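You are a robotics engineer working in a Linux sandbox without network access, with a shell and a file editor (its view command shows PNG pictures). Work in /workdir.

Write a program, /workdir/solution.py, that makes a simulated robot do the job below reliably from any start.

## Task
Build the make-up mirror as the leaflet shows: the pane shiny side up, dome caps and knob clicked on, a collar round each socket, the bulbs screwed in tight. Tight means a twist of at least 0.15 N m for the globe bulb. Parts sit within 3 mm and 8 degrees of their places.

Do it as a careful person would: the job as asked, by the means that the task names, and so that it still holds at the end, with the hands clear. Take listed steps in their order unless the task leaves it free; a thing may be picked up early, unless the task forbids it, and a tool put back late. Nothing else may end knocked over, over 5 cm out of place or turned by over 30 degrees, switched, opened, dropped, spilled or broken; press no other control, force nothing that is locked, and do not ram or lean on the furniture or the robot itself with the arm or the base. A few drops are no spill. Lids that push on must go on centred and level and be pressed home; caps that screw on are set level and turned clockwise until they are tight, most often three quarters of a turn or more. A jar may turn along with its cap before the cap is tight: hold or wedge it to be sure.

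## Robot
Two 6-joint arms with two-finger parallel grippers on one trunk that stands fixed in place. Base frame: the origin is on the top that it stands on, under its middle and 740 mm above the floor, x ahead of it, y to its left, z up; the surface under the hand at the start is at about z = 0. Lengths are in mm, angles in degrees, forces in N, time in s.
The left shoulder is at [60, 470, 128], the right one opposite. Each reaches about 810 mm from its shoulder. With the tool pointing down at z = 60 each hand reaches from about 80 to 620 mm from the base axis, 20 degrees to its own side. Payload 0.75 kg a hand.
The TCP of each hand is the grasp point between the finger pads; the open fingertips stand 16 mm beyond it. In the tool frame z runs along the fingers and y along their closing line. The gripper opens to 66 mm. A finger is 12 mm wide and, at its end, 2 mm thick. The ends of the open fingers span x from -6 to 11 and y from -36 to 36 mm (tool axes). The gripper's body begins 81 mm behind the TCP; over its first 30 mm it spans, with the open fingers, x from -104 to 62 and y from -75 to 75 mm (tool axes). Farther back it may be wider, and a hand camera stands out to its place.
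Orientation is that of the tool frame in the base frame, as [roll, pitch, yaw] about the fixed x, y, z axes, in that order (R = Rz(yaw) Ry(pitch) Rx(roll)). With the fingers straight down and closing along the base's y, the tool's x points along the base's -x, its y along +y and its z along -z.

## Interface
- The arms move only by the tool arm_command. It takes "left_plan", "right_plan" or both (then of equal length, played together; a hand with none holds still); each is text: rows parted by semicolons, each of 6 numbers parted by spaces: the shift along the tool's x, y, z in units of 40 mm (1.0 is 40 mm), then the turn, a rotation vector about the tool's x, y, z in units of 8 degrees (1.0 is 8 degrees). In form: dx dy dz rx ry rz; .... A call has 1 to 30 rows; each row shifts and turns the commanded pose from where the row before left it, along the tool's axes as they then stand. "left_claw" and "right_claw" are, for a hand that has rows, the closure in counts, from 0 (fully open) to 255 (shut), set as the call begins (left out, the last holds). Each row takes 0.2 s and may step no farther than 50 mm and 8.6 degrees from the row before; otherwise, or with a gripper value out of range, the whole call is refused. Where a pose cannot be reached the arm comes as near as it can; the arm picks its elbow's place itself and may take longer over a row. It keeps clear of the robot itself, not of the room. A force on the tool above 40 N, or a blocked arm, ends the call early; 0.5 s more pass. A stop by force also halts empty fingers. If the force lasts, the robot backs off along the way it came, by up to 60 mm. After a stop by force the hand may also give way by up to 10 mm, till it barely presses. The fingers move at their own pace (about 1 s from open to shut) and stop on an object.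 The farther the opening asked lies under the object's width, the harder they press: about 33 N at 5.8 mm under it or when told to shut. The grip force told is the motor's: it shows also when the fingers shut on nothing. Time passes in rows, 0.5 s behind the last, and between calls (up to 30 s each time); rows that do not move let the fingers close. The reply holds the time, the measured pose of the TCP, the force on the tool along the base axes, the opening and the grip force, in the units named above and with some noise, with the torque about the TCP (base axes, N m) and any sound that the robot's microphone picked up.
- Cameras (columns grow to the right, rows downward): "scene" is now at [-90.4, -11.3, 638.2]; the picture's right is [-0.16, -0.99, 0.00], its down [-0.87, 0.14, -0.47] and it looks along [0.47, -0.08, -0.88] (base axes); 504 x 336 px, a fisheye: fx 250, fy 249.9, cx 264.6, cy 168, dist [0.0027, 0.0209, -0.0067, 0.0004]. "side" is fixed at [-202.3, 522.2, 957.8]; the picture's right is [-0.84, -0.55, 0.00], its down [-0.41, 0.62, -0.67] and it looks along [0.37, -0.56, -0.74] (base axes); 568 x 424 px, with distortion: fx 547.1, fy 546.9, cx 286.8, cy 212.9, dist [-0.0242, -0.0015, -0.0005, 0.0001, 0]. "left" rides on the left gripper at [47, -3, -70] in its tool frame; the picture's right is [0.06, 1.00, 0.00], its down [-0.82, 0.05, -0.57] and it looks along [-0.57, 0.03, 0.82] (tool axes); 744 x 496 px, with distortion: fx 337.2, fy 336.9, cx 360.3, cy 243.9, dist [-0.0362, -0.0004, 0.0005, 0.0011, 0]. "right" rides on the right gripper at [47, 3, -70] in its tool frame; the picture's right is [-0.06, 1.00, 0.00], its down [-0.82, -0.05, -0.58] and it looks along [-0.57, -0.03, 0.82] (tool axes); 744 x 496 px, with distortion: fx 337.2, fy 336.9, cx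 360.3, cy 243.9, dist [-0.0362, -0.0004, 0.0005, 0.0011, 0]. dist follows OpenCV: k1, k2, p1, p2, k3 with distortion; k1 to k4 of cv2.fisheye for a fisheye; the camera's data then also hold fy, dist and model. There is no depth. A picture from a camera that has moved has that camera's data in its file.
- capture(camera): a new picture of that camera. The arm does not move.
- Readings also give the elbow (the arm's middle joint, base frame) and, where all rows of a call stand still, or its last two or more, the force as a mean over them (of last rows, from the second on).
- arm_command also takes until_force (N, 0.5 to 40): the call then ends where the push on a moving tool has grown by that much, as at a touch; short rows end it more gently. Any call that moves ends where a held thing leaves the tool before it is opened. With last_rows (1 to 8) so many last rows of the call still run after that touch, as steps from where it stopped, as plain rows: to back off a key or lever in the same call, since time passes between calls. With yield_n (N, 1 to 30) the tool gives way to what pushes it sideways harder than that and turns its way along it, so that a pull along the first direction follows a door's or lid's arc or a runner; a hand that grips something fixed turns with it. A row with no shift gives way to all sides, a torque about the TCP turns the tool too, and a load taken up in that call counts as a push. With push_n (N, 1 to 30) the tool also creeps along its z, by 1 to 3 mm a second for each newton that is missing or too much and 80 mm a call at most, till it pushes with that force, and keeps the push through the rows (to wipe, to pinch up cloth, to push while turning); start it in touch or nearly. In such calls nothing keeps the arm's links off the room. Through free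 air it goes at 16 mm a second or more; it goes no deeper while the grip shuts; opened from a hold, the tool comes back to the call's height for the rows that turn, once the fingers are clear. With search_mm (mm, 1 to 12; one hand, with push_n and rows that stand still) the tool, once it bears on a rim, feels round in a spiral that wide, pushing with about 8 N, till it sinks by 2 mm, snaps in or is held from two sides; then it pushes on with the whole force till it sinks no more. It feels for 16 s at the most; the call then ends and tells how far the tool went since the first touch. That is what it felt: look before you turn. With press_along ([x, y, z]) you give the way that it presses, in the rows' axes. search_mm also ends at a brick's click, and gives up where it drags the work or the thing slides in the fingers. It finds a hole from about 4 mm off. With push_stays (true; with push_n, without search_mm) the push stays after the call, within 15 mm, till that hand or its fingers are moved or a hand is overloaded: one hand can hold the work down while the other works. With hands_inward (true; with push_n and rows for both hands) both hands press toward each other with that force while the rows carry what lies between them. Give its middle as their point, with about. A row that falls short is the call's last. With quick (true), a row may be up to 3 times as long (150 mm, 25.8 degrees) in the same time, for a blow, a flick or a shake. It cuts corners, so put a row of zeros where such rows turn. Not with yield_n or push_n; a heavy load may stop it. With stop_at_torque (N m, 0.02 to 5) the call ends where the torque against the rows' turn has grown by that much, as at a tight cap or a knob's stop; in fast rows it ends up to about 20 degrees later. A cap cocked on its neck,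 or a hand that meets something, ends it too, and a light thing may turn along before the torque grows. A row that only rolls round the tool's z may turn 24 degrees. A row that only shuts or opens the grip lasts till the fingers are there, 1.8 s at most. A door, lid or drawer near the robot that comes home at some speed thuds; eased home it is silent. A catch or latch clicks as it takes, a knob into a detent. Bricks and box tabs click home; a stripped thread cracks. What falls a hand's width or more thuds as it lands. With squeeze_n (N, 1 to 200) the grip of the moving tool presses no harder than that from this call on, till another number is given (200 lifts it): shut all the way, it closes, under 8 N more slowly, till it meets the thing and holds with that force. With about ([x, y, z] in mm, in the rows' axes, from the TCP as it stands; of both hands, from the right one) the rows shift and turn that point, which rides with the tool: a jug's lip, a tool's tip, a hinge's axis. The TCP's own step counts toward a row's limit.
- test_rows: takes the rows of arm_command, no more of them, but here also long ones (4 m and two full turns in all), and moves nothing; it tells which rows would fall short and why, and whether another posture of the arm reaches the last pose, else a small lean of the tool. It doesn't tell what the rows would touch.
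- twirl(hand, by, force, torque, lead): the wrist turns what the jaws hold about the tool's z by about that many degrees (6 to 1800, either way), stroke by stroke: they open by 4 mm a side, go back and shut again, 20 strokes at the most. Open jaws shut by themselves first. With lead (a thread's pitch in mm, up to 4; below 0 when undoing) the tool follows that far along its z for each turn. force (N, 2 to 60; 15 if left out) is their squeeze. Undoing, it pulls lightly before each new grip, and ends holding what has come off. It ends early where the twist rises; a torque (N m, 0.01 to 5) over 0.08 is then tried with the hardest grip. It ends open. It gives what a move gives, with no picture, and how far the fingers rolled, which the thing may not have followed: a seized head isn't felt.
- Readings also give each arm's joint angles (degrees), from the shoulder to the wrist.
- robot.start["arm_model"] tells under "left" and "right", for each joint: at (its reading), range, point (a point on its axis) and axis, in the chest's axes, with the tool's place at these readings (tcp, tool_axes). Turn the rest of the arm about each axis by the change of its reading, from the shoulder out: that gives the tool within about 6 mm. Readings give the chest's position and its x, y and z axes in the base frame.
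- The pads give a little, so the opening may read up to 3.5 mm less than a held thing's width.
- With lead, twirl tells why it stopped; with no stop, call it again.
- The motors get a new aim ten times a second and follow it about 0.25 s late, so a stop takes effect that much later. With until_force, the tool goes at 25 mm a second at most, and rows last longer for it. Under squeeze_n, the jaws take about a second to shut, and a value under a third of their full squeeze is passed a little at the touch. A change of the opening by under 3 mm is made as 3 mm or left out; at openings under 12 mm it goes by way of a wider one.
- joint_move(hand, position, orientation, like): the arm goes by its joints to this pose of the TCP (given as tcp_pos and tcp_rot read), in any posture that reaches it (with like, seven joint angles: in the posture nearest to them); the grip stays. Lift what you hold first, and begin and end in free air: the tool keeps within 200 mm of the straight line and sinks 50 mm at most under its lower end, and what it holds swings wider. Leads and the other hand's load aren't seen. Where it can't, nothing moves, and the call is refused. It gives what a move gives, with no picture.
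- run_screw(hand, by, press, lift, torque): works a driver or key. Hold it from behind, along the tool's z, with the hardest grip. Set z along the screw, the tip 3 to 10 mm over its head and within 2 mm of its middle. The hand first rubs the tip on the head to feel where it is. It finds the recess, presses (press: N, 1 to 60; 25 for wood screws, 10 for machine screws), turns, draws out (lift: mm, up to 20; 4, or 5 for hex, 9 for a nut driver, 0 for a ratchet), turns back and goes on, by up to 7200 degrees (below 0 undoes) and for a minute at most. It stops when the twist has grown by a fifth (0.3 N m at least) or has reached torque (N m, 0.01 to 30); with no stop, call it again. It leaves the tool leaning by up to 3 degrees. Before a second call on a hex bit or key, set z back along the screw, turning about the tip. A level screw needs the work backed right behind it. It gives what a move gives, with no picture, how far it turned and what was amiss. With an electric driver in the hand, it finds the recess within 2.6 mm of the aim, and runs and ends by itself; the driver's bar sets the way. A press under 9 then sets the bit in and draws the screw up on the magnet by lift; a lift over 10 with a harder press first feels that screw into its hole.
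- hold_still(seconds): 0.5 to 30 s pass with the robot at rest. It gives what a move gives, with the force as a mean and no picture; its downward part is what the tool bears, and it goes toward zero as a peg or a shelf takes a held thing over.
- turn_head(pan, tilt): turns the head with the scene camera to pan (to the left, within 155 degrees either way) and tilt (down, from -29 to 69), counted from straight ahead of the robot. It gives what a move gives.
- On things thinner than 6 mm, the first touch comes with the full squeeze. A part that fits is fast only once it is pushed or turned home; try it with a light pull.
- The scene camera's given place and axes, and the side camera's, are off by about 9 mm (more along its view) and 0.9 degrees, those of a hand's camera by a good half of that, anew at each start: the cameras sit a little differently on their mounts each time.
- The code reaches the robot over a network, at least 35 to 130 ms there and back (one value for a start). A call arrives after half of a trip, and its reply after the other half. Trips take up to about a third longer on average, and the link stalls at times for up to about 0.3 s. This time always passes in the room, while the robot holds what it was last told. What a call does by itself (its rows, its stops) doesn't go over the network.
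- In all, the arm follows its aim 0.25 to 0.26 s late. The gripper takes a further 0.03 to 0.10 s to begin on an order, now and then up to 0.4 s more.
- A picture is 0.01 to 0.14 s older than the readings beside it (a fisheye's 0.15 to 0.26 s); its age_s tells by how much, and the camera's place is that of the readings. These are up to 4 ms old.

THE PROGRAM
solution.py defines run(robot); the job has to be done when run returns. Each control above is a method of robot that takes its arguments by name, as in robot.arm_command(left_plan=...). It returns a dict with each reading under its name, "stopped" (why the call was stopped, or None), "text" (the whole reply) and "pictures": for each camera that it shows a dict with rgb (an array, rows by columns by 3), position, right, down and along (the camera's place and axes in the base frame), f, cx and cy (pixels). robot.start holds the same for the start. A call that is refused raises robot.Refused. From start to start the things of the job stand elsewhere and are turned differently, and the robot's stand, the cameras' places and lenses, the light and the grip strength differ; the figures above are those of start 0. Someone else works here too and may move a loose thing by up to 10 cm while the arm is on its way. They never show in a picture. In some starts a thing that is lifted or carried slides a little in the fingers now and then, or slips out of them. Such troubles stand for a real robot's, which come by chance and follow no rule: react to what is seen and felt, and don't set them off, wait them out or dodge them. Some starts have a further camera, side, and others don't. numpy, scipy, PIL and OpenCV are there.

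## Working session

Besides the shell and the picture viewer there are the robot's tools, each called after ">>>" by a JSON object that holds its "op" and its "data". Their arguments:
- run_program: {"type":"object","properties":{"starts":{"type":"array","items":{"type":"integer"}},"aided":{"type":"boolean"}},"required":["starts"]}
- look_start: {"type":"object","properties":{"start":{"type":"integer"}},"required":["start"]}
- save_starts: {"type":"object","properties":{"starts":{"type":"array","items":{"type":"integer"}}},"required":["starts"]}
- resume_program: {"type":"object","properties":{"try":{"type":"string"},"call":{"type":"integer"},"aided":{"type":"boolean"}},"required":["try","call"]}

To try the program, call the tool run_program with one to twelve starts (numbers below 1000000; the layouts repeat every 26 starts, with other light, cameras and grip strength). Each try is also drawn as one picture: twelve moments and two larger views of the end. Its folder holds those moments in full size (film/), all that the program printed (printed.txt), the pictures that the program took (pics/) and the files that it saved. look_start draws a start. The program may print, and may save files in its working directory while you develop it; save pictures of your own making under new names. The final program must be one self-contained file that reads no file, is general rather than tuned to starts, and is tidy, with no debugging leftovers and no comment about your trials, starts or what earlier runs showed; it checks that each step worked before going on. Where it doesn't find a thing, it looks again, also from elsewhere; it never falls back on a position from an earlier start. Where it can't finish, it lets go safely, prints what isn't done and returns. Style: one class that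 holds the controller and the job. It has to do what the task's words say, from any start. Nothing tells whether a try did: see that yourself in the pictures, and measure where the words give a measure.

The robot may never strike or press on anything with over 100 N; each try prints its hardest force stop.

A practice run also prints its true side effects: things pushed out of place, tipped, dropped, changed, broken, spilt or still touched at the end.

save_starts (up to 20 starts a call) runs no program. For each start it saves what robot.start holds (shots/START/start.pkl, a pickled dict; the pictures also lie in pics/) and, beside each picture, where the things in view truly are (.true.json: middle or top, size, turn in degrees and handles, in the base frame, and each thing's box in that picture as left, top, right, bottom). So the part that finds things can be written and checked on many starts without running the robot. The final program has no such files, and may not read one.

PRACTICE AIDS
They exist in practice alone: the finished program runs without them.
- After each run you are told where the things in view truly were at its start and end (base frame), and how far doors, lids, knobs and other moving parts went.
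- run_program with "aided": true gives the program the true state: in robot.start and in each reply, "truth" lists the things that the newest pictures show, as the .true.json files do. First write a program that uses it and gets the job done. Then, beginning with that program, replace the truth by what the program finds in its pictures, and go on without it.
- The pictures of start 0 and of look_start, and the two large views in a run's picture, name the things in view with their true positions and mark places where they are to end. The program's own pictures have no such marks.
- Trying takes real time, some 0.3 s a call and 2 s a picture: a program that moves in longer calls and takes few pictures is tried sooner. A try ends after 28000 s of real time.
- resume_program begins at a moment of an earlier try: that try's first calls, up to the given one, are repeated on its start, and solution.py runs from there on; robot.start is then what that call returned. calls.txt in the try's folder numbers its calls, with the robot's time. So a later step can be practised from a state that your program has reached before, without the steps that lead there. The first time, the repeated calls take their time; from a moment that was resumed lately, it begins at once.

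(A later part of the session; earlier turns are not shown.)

```bash
cd /workdir; ls; wc -l src/*; cat build.py; ls runs | tail -20
```

```text
build.py
dev
exp
mirror.py
pics
runs
shots
solution.py
src
src_v1
start0
tmp
   319 src/a_geometry.py
   335 src/b_vision.py
   302 src/c_motion.py
   345 src/d_seeing.py
   377 src/e_parts.py
    95 src/f_bulbs.py
   175 src/g_pane.py
   119 src/z_job.py
  2067 total
import sys,glob
s=''.join(open(f).read() for f in sorted(glob.glob('/workdir/src/*.py')))
open('/workdir/mirror.py','w').write(s)
if sys.argv[1]!='final':
    s+='\n\n'+open('/workdir/dev/tail.py').read()+'\n'+open('/workdir/exp/%s.py'%sys.argv[1]).read()
open('/workdir/solution.py','w').write(s)
019_start45
019_start46
019_start47
019_start48
019_start49
020_start50
020_start51
020_start52
020_start53
020_start54
020_start55
020_start56
020_start57
020_start58
020_start59
020_start60
020_start61
021_start50
021_start51
021_start55
```

```bash
cd /workdir; cat src/a_geometry.py src/c_motion.py
```

```text
"""Builds the make-up mirror: pane, dome caps, knob, socket collars and bulbs, in the leaflet's order.

The arms' readings are some degrees off, so each arm first calibrates itself on pictures of the mirror frame.
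Things are then located by fitting their outlines to the hand cameras' pictures, before each grasp and again
in the hand. Poses are 4 x 4 matrices in the base frame; lengths are in mm and angles in degrees.
"""
import itertools
from types import SimpleNamespace as Record

import cv2
import numpy as np
from numpy.linalg import inv, norm

# ---- The things of the job. Round parts have their origin on their axis, with z up when they are fitted. ----

BOARD_TOP, BORDER_TOP, STANDOFF_TOP, SOCKET_TOP, PIN_TOP, SHAFT_TOP, RACK_TOP, REST_TOP = 32, 35, 48, 50, 62, 47, 24, 30
FRAME_HALF, BOARD_HALF, BORDER_WIDTH = np.array([175, 130]), np.array([163, 118]), 10.6
PANE_HALF, PANE_THICKNESS, RACK_HALF = np.array([85, 90]), 5, np.array([65, 105])
LEAFLET_HALF_WIDTH, LEAFLET_LEAN, LEAFLET_TOP = 210, np.tan(np.radians(30)), 290
HOLES = np.array([(x, y) for x in (-66, 66) for y in (-71, 71)])
PANE_SEAT = np.array([0, 18])
STUDS, SHAFT = HOLES + PANE_SEAT, np.array([0, -98])
SOCKETS = np.array([(x, y) for x in (-130, 130) for y in (80, 0, -80)])
RACK_HOLES = np.array([(x, y) for x in (-37, 37) for y in (-74, 0, 74)])
COLLAR_BORE = 11.9
LYING_LEAN, THREAD_PITCH, THREAD_LENGTH = 74, 2.8, 8.4
TIGHT = 0.3  # N m as read: the 0.15 that is asked, the wrist's friction and a margin
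BULB_LENGTH = 57.5  # from the middle of the globe to the end of the base

# Heights of the origin: entry, where the part meets its seat; engaged, where it cannot fall off; seated, at the end.
# outline: convex pieces as (radius, height) rings.
CAP = Record(name="dome cap", colour="gold", radius=9, height=16, seats=STUDS, entry=PIN_TOP, engaged=58, seated=53,
             outline=[[(9, 0), (9, 10.8), (7.4, 13), (4, 16)]])
KNOB = Record(name="knob", colour="dark", radius=12, height=18, seats=[SHAFT], entry=SHAFT_TOP, engaged=43, seated=35,
              outline=[[(12, 0), (12, 17), (11, 18)]])
COLLAR = Record(name="collar", colour="gold", radius=18, height=16, seats=SOCKETS, entry=SOCKET_TOP, engaged=43.5,
                seated=BOARD_TOP, outline=[[(18, 0), (18, 16)]])
BULB = Record(name="bulb", colour="white", radius=22.5, height=22.5, seats=SOCKETS, entry=SOCKET_TOP + BULB_LENGTH,
              engaged=103.5, seated=91,
              outline=[[(18.1, -13.8), (13.7, -27.9)], [(13.7, -27.9), (12.8, -38.4), (11.1, -42.1)],
                       [(6.5, -42.1), (6.5, -BULB_LENGTH)]])
KINDS = (CAP, KNOB, COLLAR, BULB)

# ---- The robot. Joints: waist, shoulder, elbow, forearm roll, wrist pitch, wrist roll. ----

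UPPER_ARM, FOREARM, HAND = np.array([59.55, 0, 300]), 300, 199.8
STRAIGHTEST_ELBOW = 27
JOINT_RANGE = np.array([(-76.5, -70, STRAIGHTEST_ELBOW - 6, -170, 11, -172), (62, 67, 159, 170, 124, 172)])  # left arm
JOINT_STIFFNESS = np.array([43, 265, 227, 10.4, 37, 10.4])  # N m for a radian
MIRRORED = np.array([-1, 1, 1, -1, 1, -1])
OPEN_WIDTH = 66
FULL_SQUEEZE = 200
RELAY_COST = 3  # what laying a part down on the way adds to the cost of a plan
DEAD_END = 40  # the cost of a place from which no arm can take a part
GLOBE_GRIP = np.array([0, 0, 4])  # the point of the tool that lies at a globe's middle while it is turned
HOVER = 45  # how far short of a grasp the last look is taken
CLICK_FORCES = (0, 5, 8, 11, 14, 17, 20)  # N on top of the light push that has seated a part
PECKS = [(0, 0, 0)] * 2 + [(0.9 * np.cos(a), 0.9 * np.sin(a), 0) for a in np.arange(5) * 0.8 * np.pi]  # tries round a seat
FINGER_CORNERS = np.array([(8.8, -33.1, 15.7), (-0.95, -32.7, 14.7), (8.8, 33.1, 15.7), (-0.95, 32.7, 14.7)])
# Cuts through a finger, from its tip: z, least and most x, inner and outer face beyond half the opening.
FINGER_CUTS = [(15.7, -1, 9, 0, 2), (-22, -12, 15, 2.2, 20), (-35, -16, 16, 3, 24), (-38, -17, 24.5, 3, 26),
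               (-50, -20, 29, 3.5, 30), (-72, -24, 30, 3, 31)]
# Balls (x, y, z, radius) that cover a finger, with y beyond half the opening, and the rest of the gripper.
FINGER_BALLS = np.array([(1, 1, 13.5, 2.2), (7, 1, 13.5, 2.2), (0, 2, 6, 4), (7, 2, 6, 4), (3, 4, -4, 7.5),
                         (2, 6, -16, 11), (1, 11, -33, 17), (3, 14, -60, 25)])
BODY_BALLS = np.array([(x, y, -95, 21) for x in (-17, 10) for y in (-60, -30, 0, 30, 60)]
                      + [(52, 0, -79, 17), (35, 0, -92, 14), (-45, 0, -130, 22), (-82, 0, -124, 34),
                         (-5, 0, -135, 38), (0, 0, -200, 40)])


# ---- Geometry ----

def spin(axis, angle):
    """Rotation matrices about a coordinate axis."""
    angle = np.radians(angle)
    i, j = (axis + 1) % 3, (axis + 2) % 3
    R = np.zeros(np.shape(angle) + (3, 3))
    R[..., axis, axis] = 1
    R[..., i, i] = R[..., j, j] = np.cos(angle)
    R[..., j, i], R[..., i, j] = np.sin(angle), -np.sin(angle)
    return R


def pose(R=np.eye(3), at=(0, 0, 0)):
    R, at = np.asarray(R, float), np.asarray(at, float)
    M = np.zeros(np.broadcast_shapes(R.shape[:-2], at.shape[:-1]) + (4, 4))
    M[..., :3, :3], M[..., :3, 3], M[..., 3, 3] = R, at, 1
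    return M


def shift(x, y, z):
    return pose(at=(x, y, z))


def lifted(M, height):
    return shift(0, 0, height) @ M


def carry(M, points):
    """Points (or one point) of a body, given the body's pose or poses."""
    points = np.asarray(points, float)
    if points.ndim == 1:
        return M[..., :3, :3] @ points + M[..., :3, 3]
    return points @ np.swapaxes(M[..., :3, :3], -1, -2) + M[..., None, :3, 3]


def twist(v):
    """The pose of a shift and a rotation vector."""
    return pose(cv2.Rodrigues(np.radians(np.asarray(v[3:], float)))[0], v[:3])


def untwist(M):
    w = np.stack([M[..., 2, 1] - M[..., 1, 2], M[..., 0, 2] - M[..., 2, 0], M[..., 1, 0] - M[..., 0, 1]], -1) / 2
    sine = norm(w, axis=-1) + 1e-12
    angle = np.degrees(np.arctan2(sine, (M[..., 0, 0] + M[..., 1, 1] + M[..., 2, 2] - 1) / 2))
    return np.concatenate([M[..., :3, 3], w * (angle / sine)[..., None]], -1)


def unit(v):
    return v / (norm(v, axis=-1, keepdims=True) + 1e-12)


def bearing(v):
    return np.degrees(np.arctan2(v[..., 1], v[..., 0]))


def lean_of(M):
    """The angle between a pose's z axis and the vertical."""
    return np.degrees(np.arccos(np.clip(M[..., 2, 2], -1, 1)))


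def flat(M, height=0):
    return pose(spin(2, bearing(M[:3, 0])), (M[0, 3], M[1, 3], height))


def tool_turn(heading, tilt, slope=0):
    """The camera faces the heading, the fingers lean that way by tilt, and their closing line has this slope."""
    return spin(2, heading) @ spin(0, slope) @ spin(1, 180 - np.asarray(tilt))


def tool_poses(point, offset, headings, tilts, slopes=(0,)):
    """Tool poses that bring the tool's point `offset` to `point`, and the tilt of each."""
    heading, tilt, slope = (a.ravel() for a in np.meshgrid(headings, tilts, slopes))
    R = tool_turn(heading, tilt, slope)
    return pose(R, point - R @ np.asarray(offset, float)), tilt


def turn_onto(a, b):
    """The least rotation that brings the direction a onto b."""
    axis = np.cross(a, b)
    return cv2.Rodrigues(unit(axis) * np.arctan2(norm(axis), a @ b))[0]


def placements(grip, point, lean, headings=range(0, 360, 10)):
    """Tool poses that bring a held part's origin to a point with its axis leaning so, the closing line about level."""
    tilts = np.arange(-85, 86)
    off = abs(lean_of(tool_turn(0, tilts) @ grip[:3, :3]) - lean)
    R = tool_turn(0, tilts[(off + 0.1 * abs(tilts)).argmin()])
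    axis = R @ grip[:3, 2]
    R = spin(2, np.array(headings)) @ turn_onto(axis, spin(2, bearing(axis)) @ spin(1, lean)[:, 2]) @ R
    return pose(R, point - R @ grip[:3, 3])


def pane_hold(edge, slew, flip, tilt=0, width=PANE_THICKNESS, depth=28):
    """The tool pose in which the lower finger, `depth` from its tip, lies at a point of the pane's lower edge.

    edge: a pose at that point with x into the pane; slew: the fingers' angle from x; flip: the camera's side.
    """
    along, up = spin(2, slew)[:, 0], np.array([0, 0, flip])
    R = np.stack([np.cross(up, along), up, along], 1)
    return edge @ pose(spin(1, tilt)) @ pose(R, R @ (-4, 0, depth - 16) + (0, 0, width / 2))


def hinged(edge, distance, tilt):
    """An edge of the pane, raised by tilting the pane about a line that far from it."""
    return edge @ pose(spin(1, tilt), (distance, 0, 0)) @ shift(-distance, 0, 0)


def ring(radius, centre, count=32):
    angle = np.arange(count) * 2 * np.pi / count
    return np.asarray(centre, float) + radius * np.stack([np.cos(angle), np.sin(angle), 0 * angle], 1)


def ball(radius, centre):
    rim = ring(radius, (0, 0, 0), 8)
    return centre + np.vstack([rim, rim @ spin(0, 90), rim @ spin(1, 90)])


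def solve(misfit, x, steps, scale=np.inf):
    """Gauss-Newton with a unit prior on x; misfits well over `scale` count little."""
    for _ in range(steps):
        r = misfit(x)
        J = np.stack([(misfit(x + 1e-3 * e) - r) / 1e-3 for e in np.eye(len(x))], 1)
        weighted = J.T / (1 + (r / scale) ** 2)
        x = x - np.linalg.solve(weighted @ J + np.eye(len(x)), weighted @ r + x)
    return x


def cheapest(options):
    return min((option for option in options if np.isfinite(option.cost)), key=lambda option: option.cost, default=None)


def block(M, half, top, rounding=0, bottom=-100, lean=0):
    """An obstacle: an upright rounded box about a pose, which may lean along the pose's x."""
    return M[0, 3], M[1, 3], np.radians(bearing(M[:3, 0])), half[0], half[1], rounding, bottom, top, lean


def post(at, radius, top, lean=0):
    return block(shift(at[0], at[1], 0), (0, 0), top, radius, lean=lean)


def distance_to(blocks, points):
    """The signed distance from each point to the nearest obstacle."""
    x, y, yaw, half_x, half_y, rounding, bottom, top, lean = np.array(blocks, np.float32).T
    points = points.astype(np.float32)
    dx, dy, z = points[..., 0, None] - x, points[..., 1, None] - y, points[..., 2, None]
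    a = abs(dx * np.cos(yaw) + dy * np.sin(yaw) - lean * z) - half_x
    b = abs(dy * np.cos(yaw) - dx * np.sin(yaw)) - half_y
    side = np.sqrt(np.maximum(a, 0) ** 2 + np.maximum(b, 0) ** 2) + np.minimum(np.maximum(a, b), 0) - rounding
    side, over = side / np.sqrt(1 + lean ** 2), np.maximum(z - top, bottom - z)
    return (np.sqrt(np.maximum(side, 0) ** 2 + np.maximum(over, 0) ** 2) + np.minimum(np.maximum(side, over), 0)).min(-1)


def block_points(obstacle):
    """Points on an obstacle's surface whose hull is the obstacle."""
    x, y, yaw, half_x, half_y, rounding, bottom, top, lean = obstacle
    edge = ring(1, (0, 0, 0), 12) @ spin(2, 15)
    edge = rounding * edge + np.sign(edge) * (half_x, half_y, 0)
    edge = np.vstack([edge, (edge + np.roll(edge, 1, 0)) / 2])
    points = np.vstack([edge + (lean * z, 0, z) for z in np.linspace(max(bottom, 0), top, 3)])
    return carry(pose(spin(2, np.degrees(yaw)), (x, y, 0)), points)


def part_blocks(kind, M):
    """A loose or fitted part as obstacles."""
    if kind is BULB:
        balls = [(0, 22.5), (-32, 14), (-52, 8)]
    elif M[2, 2] > 0.9:
        return [post(M[:3, 3], kind.radius, M[2, 3] + kind.height)]
    else:
        balls = [(kind.height / 2, kind.radius + 2)]
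    return [post(at, radius, at[2] + radius) for z, radius in balls for at in [carry(M, (0, 0, z))]]


# ---- Arm model, in axes at the shoulder ----

def forward(q):
    """The tool's pose, the elbow and the wrist for joint angles."""
    q = np.moveaxis(np.asarray(q, float), -1, 0)
    upper = spin(2, q[0]) @ spin(1, q[1])
    fore = upper @ spin(1, q[2] - 90)
    hand = fore @ spin(0, q[3]) @ spin(1, q[4]) @ spin(0, q[5])
    elbow = upper @ UPPER_ARM
    wrist = elbow + FOREARM * fore[..., 0]
    return pose(hand @ spin(1, 90), wrist + HAND * hand[..., 0]), elbow, wrist


def backward(M):
    """Joint angles for tool poses, with the elbow up and the wrist bent forward; NaN where out of reach."""
    wrist = M[..., :3, 3] - HAND * M[..., :3, 2]
    upper, span = norm(UPPER_ARM), norm(wrist, axis=-1)
    crook = np.degrees(np.arctan2(UPPER_ARM[0], UPPER_ARM[2]))
    with np.errstate(invalid="ignore"):
        shoulder = np.degrees(np.arccos(wrist[..., 2] / span)
                              - np.arccos((upper ** 2 + span ** 2 - FOREARM ** 2) / (2 * upper * span))) - crook
        elbow = np.degrees(np.arccos((span ** 2 - upper ** 2 - FOREARM ** 2) / (2 * upper * FOREARM))) + crook
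    waist = bearing(wrist)
    W = spin(1, 90 - shoulder - elbow) @ spin(2, -waist) @ M[..., :3, :3] @ spin(1, -90)
    return np.stack([waist, shoulder, elbow, np.degrees(np.arctan2(W[..., 1, 0], -W[..., 2, 0])),
                     np.degrees(np.arccos(np.clip(W[..., 0, 0], -1, 1))),
                     np.degrees(np.arctan2(W[..., 0, 1], W[..., 0, 2]))], -1)


def joint_lag(q, sense):
    """How far the command has to lead the soft joints, by their load and the sense in which each last moved."""
    tool, elbow, wrist = forward(q)
    hand = carry(tool, (-15, 0, -110))
    outward = spin(2, q[0])[:, 0] / 1000
    on_shoulder = (hand / 2 + (wrist + elbow) / 4) @ outward
    on_elbow = (0.7 * hand + 0.15 * wrist - 0.85 * elbow) @ outward
    forearm = unit(wrist - elbow)
    axes = np.array([forearm, unit(np.cross(forearm, tool[:3, 2]))])
    on_wrist = np.cross(hand - wrist, axes)[:, 2] / 1000
    sag = np.r_[0, 2.7 * on_shoulder, 1.85 * on_elbow, 2.3 * on_wrist, 0]
    return sense * (0.08, 0.15 + 1.35 * on_shoulder, 0.35, 0.12, 0.13, 0.15) - sag


def joint_give(q, point):
    """How far each soft joint gives for a newton that pushes up at a point of the tool."""
    levers = (carry(forward(q + np.eye(6))[0], point) - carry(forward(q)[0], point))[:, 2] / np.radians(1000)
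    return np.degrees(levers / JOINT_STIFFNESS)


def rows_between(poses):
    """The steps from pose to pose in the units of arm_command, each cut up to fit a row."""
    rows = []
    for start, end in zip(poses, poses[1:]):
        step = untwist(inv(start) @ end)
        count = int(max(norm(step[:3]) / 49, norm(step[3:]) / 8.4)) + 1
        stops = np.array([twist(step * i / count) for i in range(count + 1)])
        rows += list(untwist(inv(stops[:-1]) @ stops[1:]) / (40, 40, 40, 8, 8, 8))
    return rows


# What the robot's own controller keeps the grippers out of, by its readings.
KEEP_OUT = [post((60, 470), 113, 165), post((60, -470), 113, 165), post((0, 0), 55, 700, lean=-0.03)]


def gripper_balls(width):
    finger = FINGER_BALLS + (0, width / 2, 0, 0)
    return np.vstack([finger, finger * (1, -1, 1, 1), BODY_BALLS])


def fingers_lowest(tools, width):
    """The height of the fingers' lowest point in each tool pose."""
    balls = gripper_balls(width)[:2 * len(FINGER_BALLS)]
    return (carry(tools, balls[:, :3])[..., 2] - balls[:, 3]).min(-1)


class MirrorBuilder:
    """The controller and the job. A step that goes wrong raises RuntimeError, and is then tried anew."""

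    def __init__(self, robot):
< truncated lines 324-333 >
...lf.left, self.right = self.arms = [self.new_arm("left", 1), self.new_arm("right", -1)]
        self.busy = self.left
        self.read(robot.start)
        for arm in self.arms:
            camera = camera_pose(robot.start["pictures"][arm.name])
            arm.mount = arm.read_mount = inv(arm.shoulder @ forward(arm.q)[0]) @ camera

    # ---- Arms ----

    @staticmethod
    def new_arm(name, side):
        """base, offset and mount are the true shoulder, joint zeros and camera, once calibrated."""
        shoulder = shift(60, 470 * side, 128)
        return Record(name=name, side=side, shoulder=shoulder, base=shoulder, offset=np.zeros(6), mount=None,
                      read_mount=None, q=None, sense=np.zeros(6), width=OPEN_WIDTH, held=None, calibrated=False,
                      range=JOINT_RANGE if side > 0 else np.sort(JOINT_RANGE * MIRRORED, axis=0),
                      home=np.array([12 * side, -12, 82, 0, 105, 0.]))

    def read(self, reply):
        for arm in self.arms:
            roll, pitch, yaw = reply[arm.name + "_tcp_rot"]
            tool = pose(spin(2, yaw) @ spin(1, pitch) @ spin(0, roll), reply[arm.name + "_tcp_pos"])
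            q = backward(inv(arm.shoulder) @ tool)
            if not np.isfinite(q).all():
                q = np.delete(reply[arm.name + "_joint angles"], 2) * (MIRRORED if arm.side > 0 else 1)
            arm.q, arm.width = q, reply[arm.name + "_gripper_width"]
        self.snapped |= "snap" in str(reply.get("heard"))
        return reply

    def holder(self):
        return next((arm for arm in self.arms if arm.held), None)

    def nearest_arm(self, point):
        return min(self.arms, key=lambda arm: norm((point - arm.base[:3, 3])[:2]))

    def other(self, arm):
        return self.right if arm is self.left else self.left

    @staticmethod
    def tool(arm, q=None):
        """Where the tool truly is, now or at the joint readings q."""
        return arm.base @ forward((arm.q if q is None else q) + arm.offset)[0]

    @staticmethod
    def joints(arm, tool):
        """The joint readings at which the tool truly has these poses; NaN where it cannot."""
        true = backward(inv(arm.base) @ tool)
        q = true - arm.offset
        allowed = ((q > arm.range[0]) & (q < arm.range[1])).all(-1) & (true[..., 2] > STRAIGHTEST_ELBOW)
        return np.where(allowed[..., None], q, np.nan)

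    @staticmethod
    def leeway(arm, q):
        """How far each joint is from the end of its range."""
        return np.minimum(q - arm.range[0], arm.range[1] - q)

    def command(self, arm, rows, width=None, **options):
        self.busy = arm
        for first in range(0, len(rows), 30):
            options[arm.name + "_plan"] = "; ".join(" ".join("%.5f" % v for v in row) for row in rows[first:first + 30])
            if width is not None:
                options[arm.name + "_claw"] = int(round(255 * (1 - np.clip(width / OPEN_WIDTH, 0, 1))))
            reply = self.read(self.robot.arm_command(**options))
            if reply["stopped"]:
                break
        return reply

    def drive(self, arm, goals, width=None, pace=1.0, rest=None):
        """Move through these joint angles, with the command leading the joints by their lag.

        rest: the share of the lead for friction that stays once the arm is there; under all of it the joints creep on.
        """
        corners = np.vstack([arm.q, goals])
        path = np.vstack([np.linspace(a, b, int(abs(b - a).max()) + 2)[:-1] for a, b in zip(corners, corners[1:])]
                         + [corners[-1]])
        tools = forward(path)[0]
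        steps = untwist(inv(tools[:-1]) @ tools[1:])
        length = np.r_[0, np.cumsum(np.maximum(norm(steps[:, :3], axis=1) / 45, norm(steps[:, 3:], axis=1) / 8) + 1e-9)]
        count = int(length[-1] / pace + 1.9)
        share = np.cumsum(np.r_[0.5, np.ones(count - 2), 0.4] if count > 1 else [1])
        stops = np.stack([np.interp(share / share[-1] * length[-1], length, joint) for joint in path.T], 1)
        commands, last = [arm.q + joint_lag(arm.q, arm.sense)], arm.q
        for q in stops:
            moving = abs(q - last) > 0.04
            arm.sense, last = np.where(moving, np.sign(q - last), arm.sense), np.where(moving, q, last)
            commands.append(q + joint_lag(q, arm.sense))
        commands += commands[-1:] * 2
        if rest is not None:
            arm.sense = np.zeros(6) + rest
            commands += [commands[-1], stops[-1] + joint_lag(stops[-1], arm.sense)]
        reply = self.command(arm, rows_between(forward(commands)[0]), width)
        if reply["stopped"]:
            raise RuntimeError("the %s arm was stopped: %s" % (arm.name, reply["stopped"]))
        return reply

    def line(self, arm, start, end):
        """Joint angles along the straight way between two poses of the tool."""
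        step = untwist(inv(start) @ end)
        count = int(max(norm(step[:3]) / 8, norm(step[3:]) / 3)) + 1
        return self.joints(arm, np.array([start @ twist(step * (i + 1) / count) for i in range(count)]))

    def glide(self, arm, goal, width=None, pace=0.5, rest=None):
        way = self.line(arm, self.tool(arm), goal)
        if np.isnan(way[-1]).any():
            raise RuntimeError("the %s arm cannot reach its goal" % arm.name)
        return self.drive(arm, way[~np.isnan(way).any(1)], width, pace, rest)

    def settle(self, arm, goal, point, within, depth=None, rest=0):
        """Glide to a pose, and correct until the tool's `point` is that near its place, across and in height.

        Where the joints stick and jump, the demand is eased from try to try.
        """
        for ease in 1, 1, 1, 1, 1, 1.3, 1.6, 2, 2, 2.5, 3, 3:
            self.glide(arm, goal, rest=rest)
            off = carry(self.tool(arm), point) - carry(goal, point)
            if norm(off[:2]) < ease * within and abs(off[2]) < ease * (depth or within):
                return
        raise RuntimeError("the %s arm stays %.0f mm off its goal" % (arm.name, norm(off)))

    def rise(self, arm, height, width=None):
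        """Go straight up, as far as the arm can."""
        way = self.line(arm, self.tool(arm), lifted(self.tool(arm), height))
        way = way[~np.isnan(way).any(1)]
        self.drive(arm, way if len(way) else arm.q - (0, height / 9, 0, 0, 0, 0), width, 0.5)

    def set_fingers(self, arm, width, **options):
        return self.command(arm, np.zeros((1, 6)), width, **options)

    def press(self, arm, force, rows, **options):
        """Creep straight down until the tool pushes with this force."""
        down = [float(v) for v in -self.tool(arm)[2, :3]]
        return self.command(arm, np.zeros((rows, 6)), push_n=force, press_along=down, **options)

    def load_pose(self, arm):
        return self.tool(arm) @ arm.held.grip

    # ---- Keeping clear ----

    def arm_blocks(self, arm):
        """The hand and the forearm as obstacles to the other arm."""
        tool, elbow, wrist = forward(arm.q + arm.offset)
        balls = [(carry(tool, (0, 0, -25)), 50), (carry(tool, (-20, 0, -105)), 90), (wrist, 55), ((wrist + elbow) / 2, 70)]
        return [block(pose(at=at), (0, 0), at[2] + radius, radius, at[2] - radius)
                for point, radius in balls for at in [carry(arm.base, point)]]

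    def base_blocks(self):
        return [post(arm.base[:2, 3], radius, top) for arm in self.arms for radius, top in ((108, 22), (80, 170))]

    def mast_blocks(self):
        foot = (self.left.base[:2, 3] + self.right.base[:2, 3]) / 2 - (60, 0)
        return [post(foot, 55, 45), post(foot, 38, 700, lean=-0.08)]

    def rack_blocks(self):
        return [] if self.rack is None else [block(self.rack, RACK_HALF, RACK_TOP)]

    def furniture(self):
        blocks = self.base_blocks() + self.mast_blocks() + self.rack_blocks() + [block(shift(850, 0, 0), (60, 2000), 2000)]
        if self.leaflet is not None:
            blocks.append(block(self.leaflet @ shift(36, 0, 0), (40, LEAFLET_HALF_WIDTH), LEAFLET_TOP, 6, lean=LEAFLET_LEAN))
        if self.rest is not None:
            blocks.append(block(self.rest, (45, 45), REST_TOP))
        return blocks

    def pane_blocks(self):
        if self.pane is None:
            return []
        heights = carry(self.pane, np.c_[HOLES * 1.3, np.zeros(4)])[:, 2]
        return [block(self.pane, PANE_HALF, heights.max() + PANE_THICKNESS, bottom=heights.min())]

    def frame_blocks(self):
        if self.frame is None:
            return []
        blocks = [block(self.frame, FRAME_HALF, BOARD_TOP)]
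        for axis, side in itertools.product((0, 1), (-1, 1)):
            across = np.eye(2)[axis]
            middle = pose(at=np.r_[side * across * (FRAME_HALF - 6), 0])
            blocks.append(block(self.frame @ middle, np.where(across, 6, FRAME_HALF), BORDER_TOP))
        for places, radius, top in (SOCKETS, 11, SOCKET_TOP), (STUDS, 8, STANDOFF_TOP), (STUDS, 3.5, PIN_TOP), ([SHAFT], 3, SHAFT_TOP):
            blocks += [post(self.on_frame(place), radius, top) for place in places]
        return blocks

    def on_frame(self, place, height=0):
        return carry(self.frame, np.r_[place, height])

    def seat_pose(self, part):
        return self.frame @ shift(*part.kind.seats[part.seat], part.height)

    def ground(self, point):
        """The heights at which a part could rest at this point."""
        def over(M, half):
            return M is not None and (abs(carry(inv(M), point)[:2]) < half).all()

        if self.pane_fitted and over(self.pane, PANE_HALF):
            return [STANDOFF_TOP + PANE_THICKNESS]
        if over(self.frame, FRAME_HALF):
            on_socket = norm(carry(inv(self.frame), point)[:2] - SOCKETS, axis=1).min() < 14
            return [BOARD_TOP] + [SOCKET_TOP] * int(on_socket)
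        return [RACK_TOP if over(self.rack, RACK_HALF) else 0]

    def obstacles(self, skip=None):
        blocks = self.furniture() + self.frame_blocks() + ([] if skip == "pane" else self.pane_blocks())
        for part in self.loose:
            blocks += [] if part is skip else part_blocks(part.kind, part.pose)
        for part in self.fitted:
            blocks += [] if part is skip else part_blocks(part.kind, self.seat_pose(part))
        return blocks

    @staticmethod
    def load_balls(held):
        """Balls that cover a held thing, in the tool's axes."""
        if held is None:
            return np.zeros((0, 4))
        if held.kind is BULB:
            balls = np.array([(0, 0, 0, 22.5), (0, 0, -32, 14), (0, 0, -51, 7)])
        elif held.kind is None:
            balls = np.array([(x, y, 2.5, 6) for x in np.linspace(-82, 82, 7) for y in np.linspace(-87, 87, 7)])
        else:
            balls = np.array([(0, 0, held.kind.height / 2, held.kind.radius + 1)])
        return np.c_[carry(held.grip, balls[:, :3]), balls[:, 3]]

    def gaps(self, arm, q, blocks, width, load=None):
        """For each set of joint angles, the room around each ball of the gripper, its load and the forearm."""
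        q = np.atleast_2d(q)
        tool, elbow, wrist = forward(q + arm.offset)
        balls = np.vstack([gripper_balls(width), self.load_balls(load)])
        forearm = np.stack([elbow + share * (wrist - elbow) for share in (0, 0.3, 0.55, 0.8)], 1)
        points = carry(arm.base, np.concatenate([carry(tool, balls[:, :3]), forearm], 1))
        room = np.concatenate([distance_to(blocks, points[i:i + 64]) for i in range(0, len(points), 64)])
        read = carry(arm.shoulder @ forward(q)[0], gripper_balls(width)[:, :3])
        room[:, :read.shape[1]] = np.minimum(room[:, :read.shape[1]], distance_to(KEEP_OUT, read))
        return np.minimum(room, points[..., 2]) - np.r_[balls[:, 3], [36] * 4]

    def crowding(self, arm, q, blocks, width, margin=1):
        """A cost for coming near things: infinite where the arm cannot go or would come within the margin."""
        cost, reached = np.full(len(q), np.inf), ~np.isnan(q).any(1)
        if reached.any():
            gaps = self.gaps(arm, q[reached], blocks, width)
            radius = np.r_[gripper_balls(width)[:, 3], [36] * 4]
            least, ample = np.where(radius > 13, 2.5, 0) + margin - 1, np.minimum(1.5 * radius, 22)
            near = (np.maximum(1 - gaps / ample, 0) ** 2).sum(1)
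            cost[reached] = np.where((gaps > least).all(1), near, np.inf)
        return cost

    @staticmethod
    def effort(start, q):
        """Roughly the seconds that a move takes."""
        return np.nan_to_num(norm((q - start) * (1.6, 1.6, 1.3, 1, 1, 1), axis=-1) / 40, nan=np.inf)

    def unease(self, tools):
        """A cost for tool poses like those at which something went wrong before."""
        cost = np.zeros(len(tools))
        for shunned in self.shunned:
            apart = untwist(inv(shunned) @ tools)
            cost += 4 * ((norm(apart[:, :3], axis=1) < 70) & (norm(apart[:, 3:], axis=1) < 22))
        return cost

    def travel(self, arm, goal, width=None, pace=1.0):
        """Go to joint angles in free air, arching over whatever is in the way."""
        if np.isnan(goal).any():
            raise RuntimeError("the %s arm cannot reach its goal" % arm.name)
        blocks, start = self.obstacles() + self.arm_blocks(self.other(arm)), arm.q
        spread = max(arm.width, width or 0)
        raises = [np.array(step, float) for step in [(0, 0, 0, 0, 0, 0), (0, -8, 0, 0, 0, 0), (0, -18, 0, 0, 0, 0),
                                                     (0, -14, -14, 0, 0, 0), (0, -35, 15, 0, 0, 0)]]
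        routes = [[start + a, goal + b] for a in raises for b in raises]
        routes += [[start + a, np.r_[start[0], arm.home[1:5], start[5]], np.r_[goal[0], arm.home[1:5], goal[5]], goal + b]
                   for a in raises[:3] for b in raises[:3]]
        routes = [np.vstack([start, np.clip(route, *arm.range), goal]) for route in routes]
        ends = self.gaps(arm, [start, goal], blocks, spread, arm.held).min(1)
        best = (-np.inf, None)
        for route in sorted(routes, key=lambda route: self.effort(route[:-1], route[1:]).sum()):
            path = np.vstack([np.linspace(a, b, int(abs(b - a).max() / 2) + 2) for a, b in zip(route, route[1:])])
            away = self.effort(start, path), self.effort(goal, path)
            wanted = np.minimum(22, np.minimum(ends[0] - 1 + 15 * away[0], ends[1] - 1 + 15 * away[1]))
            spare = (self.gaps(arm, path, blocks, spread, arm.held).min(1) - wanted).min()
            if spare > best[0]:
                best = (spare, route)
            if spare >= 0:
                break
        if best[0] < -12:
            raise RuntimeError("the %s arm finds no free way" % arm.name)
        self.drive(arm, best[1][1:], width, pace)
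        if norm((self.tool(arm) - self.tool(arm, goal))[:3, 3]) > 25:
            raise RuntimeError("the %s arm fell short of its goal" % arm.name)

    def park(self, arm):
        if abs(arm.q - arm.home)[:5].max() > 5:
            self.travel(arm, np.r_[arm.home[:5], arm.q[5]])
```

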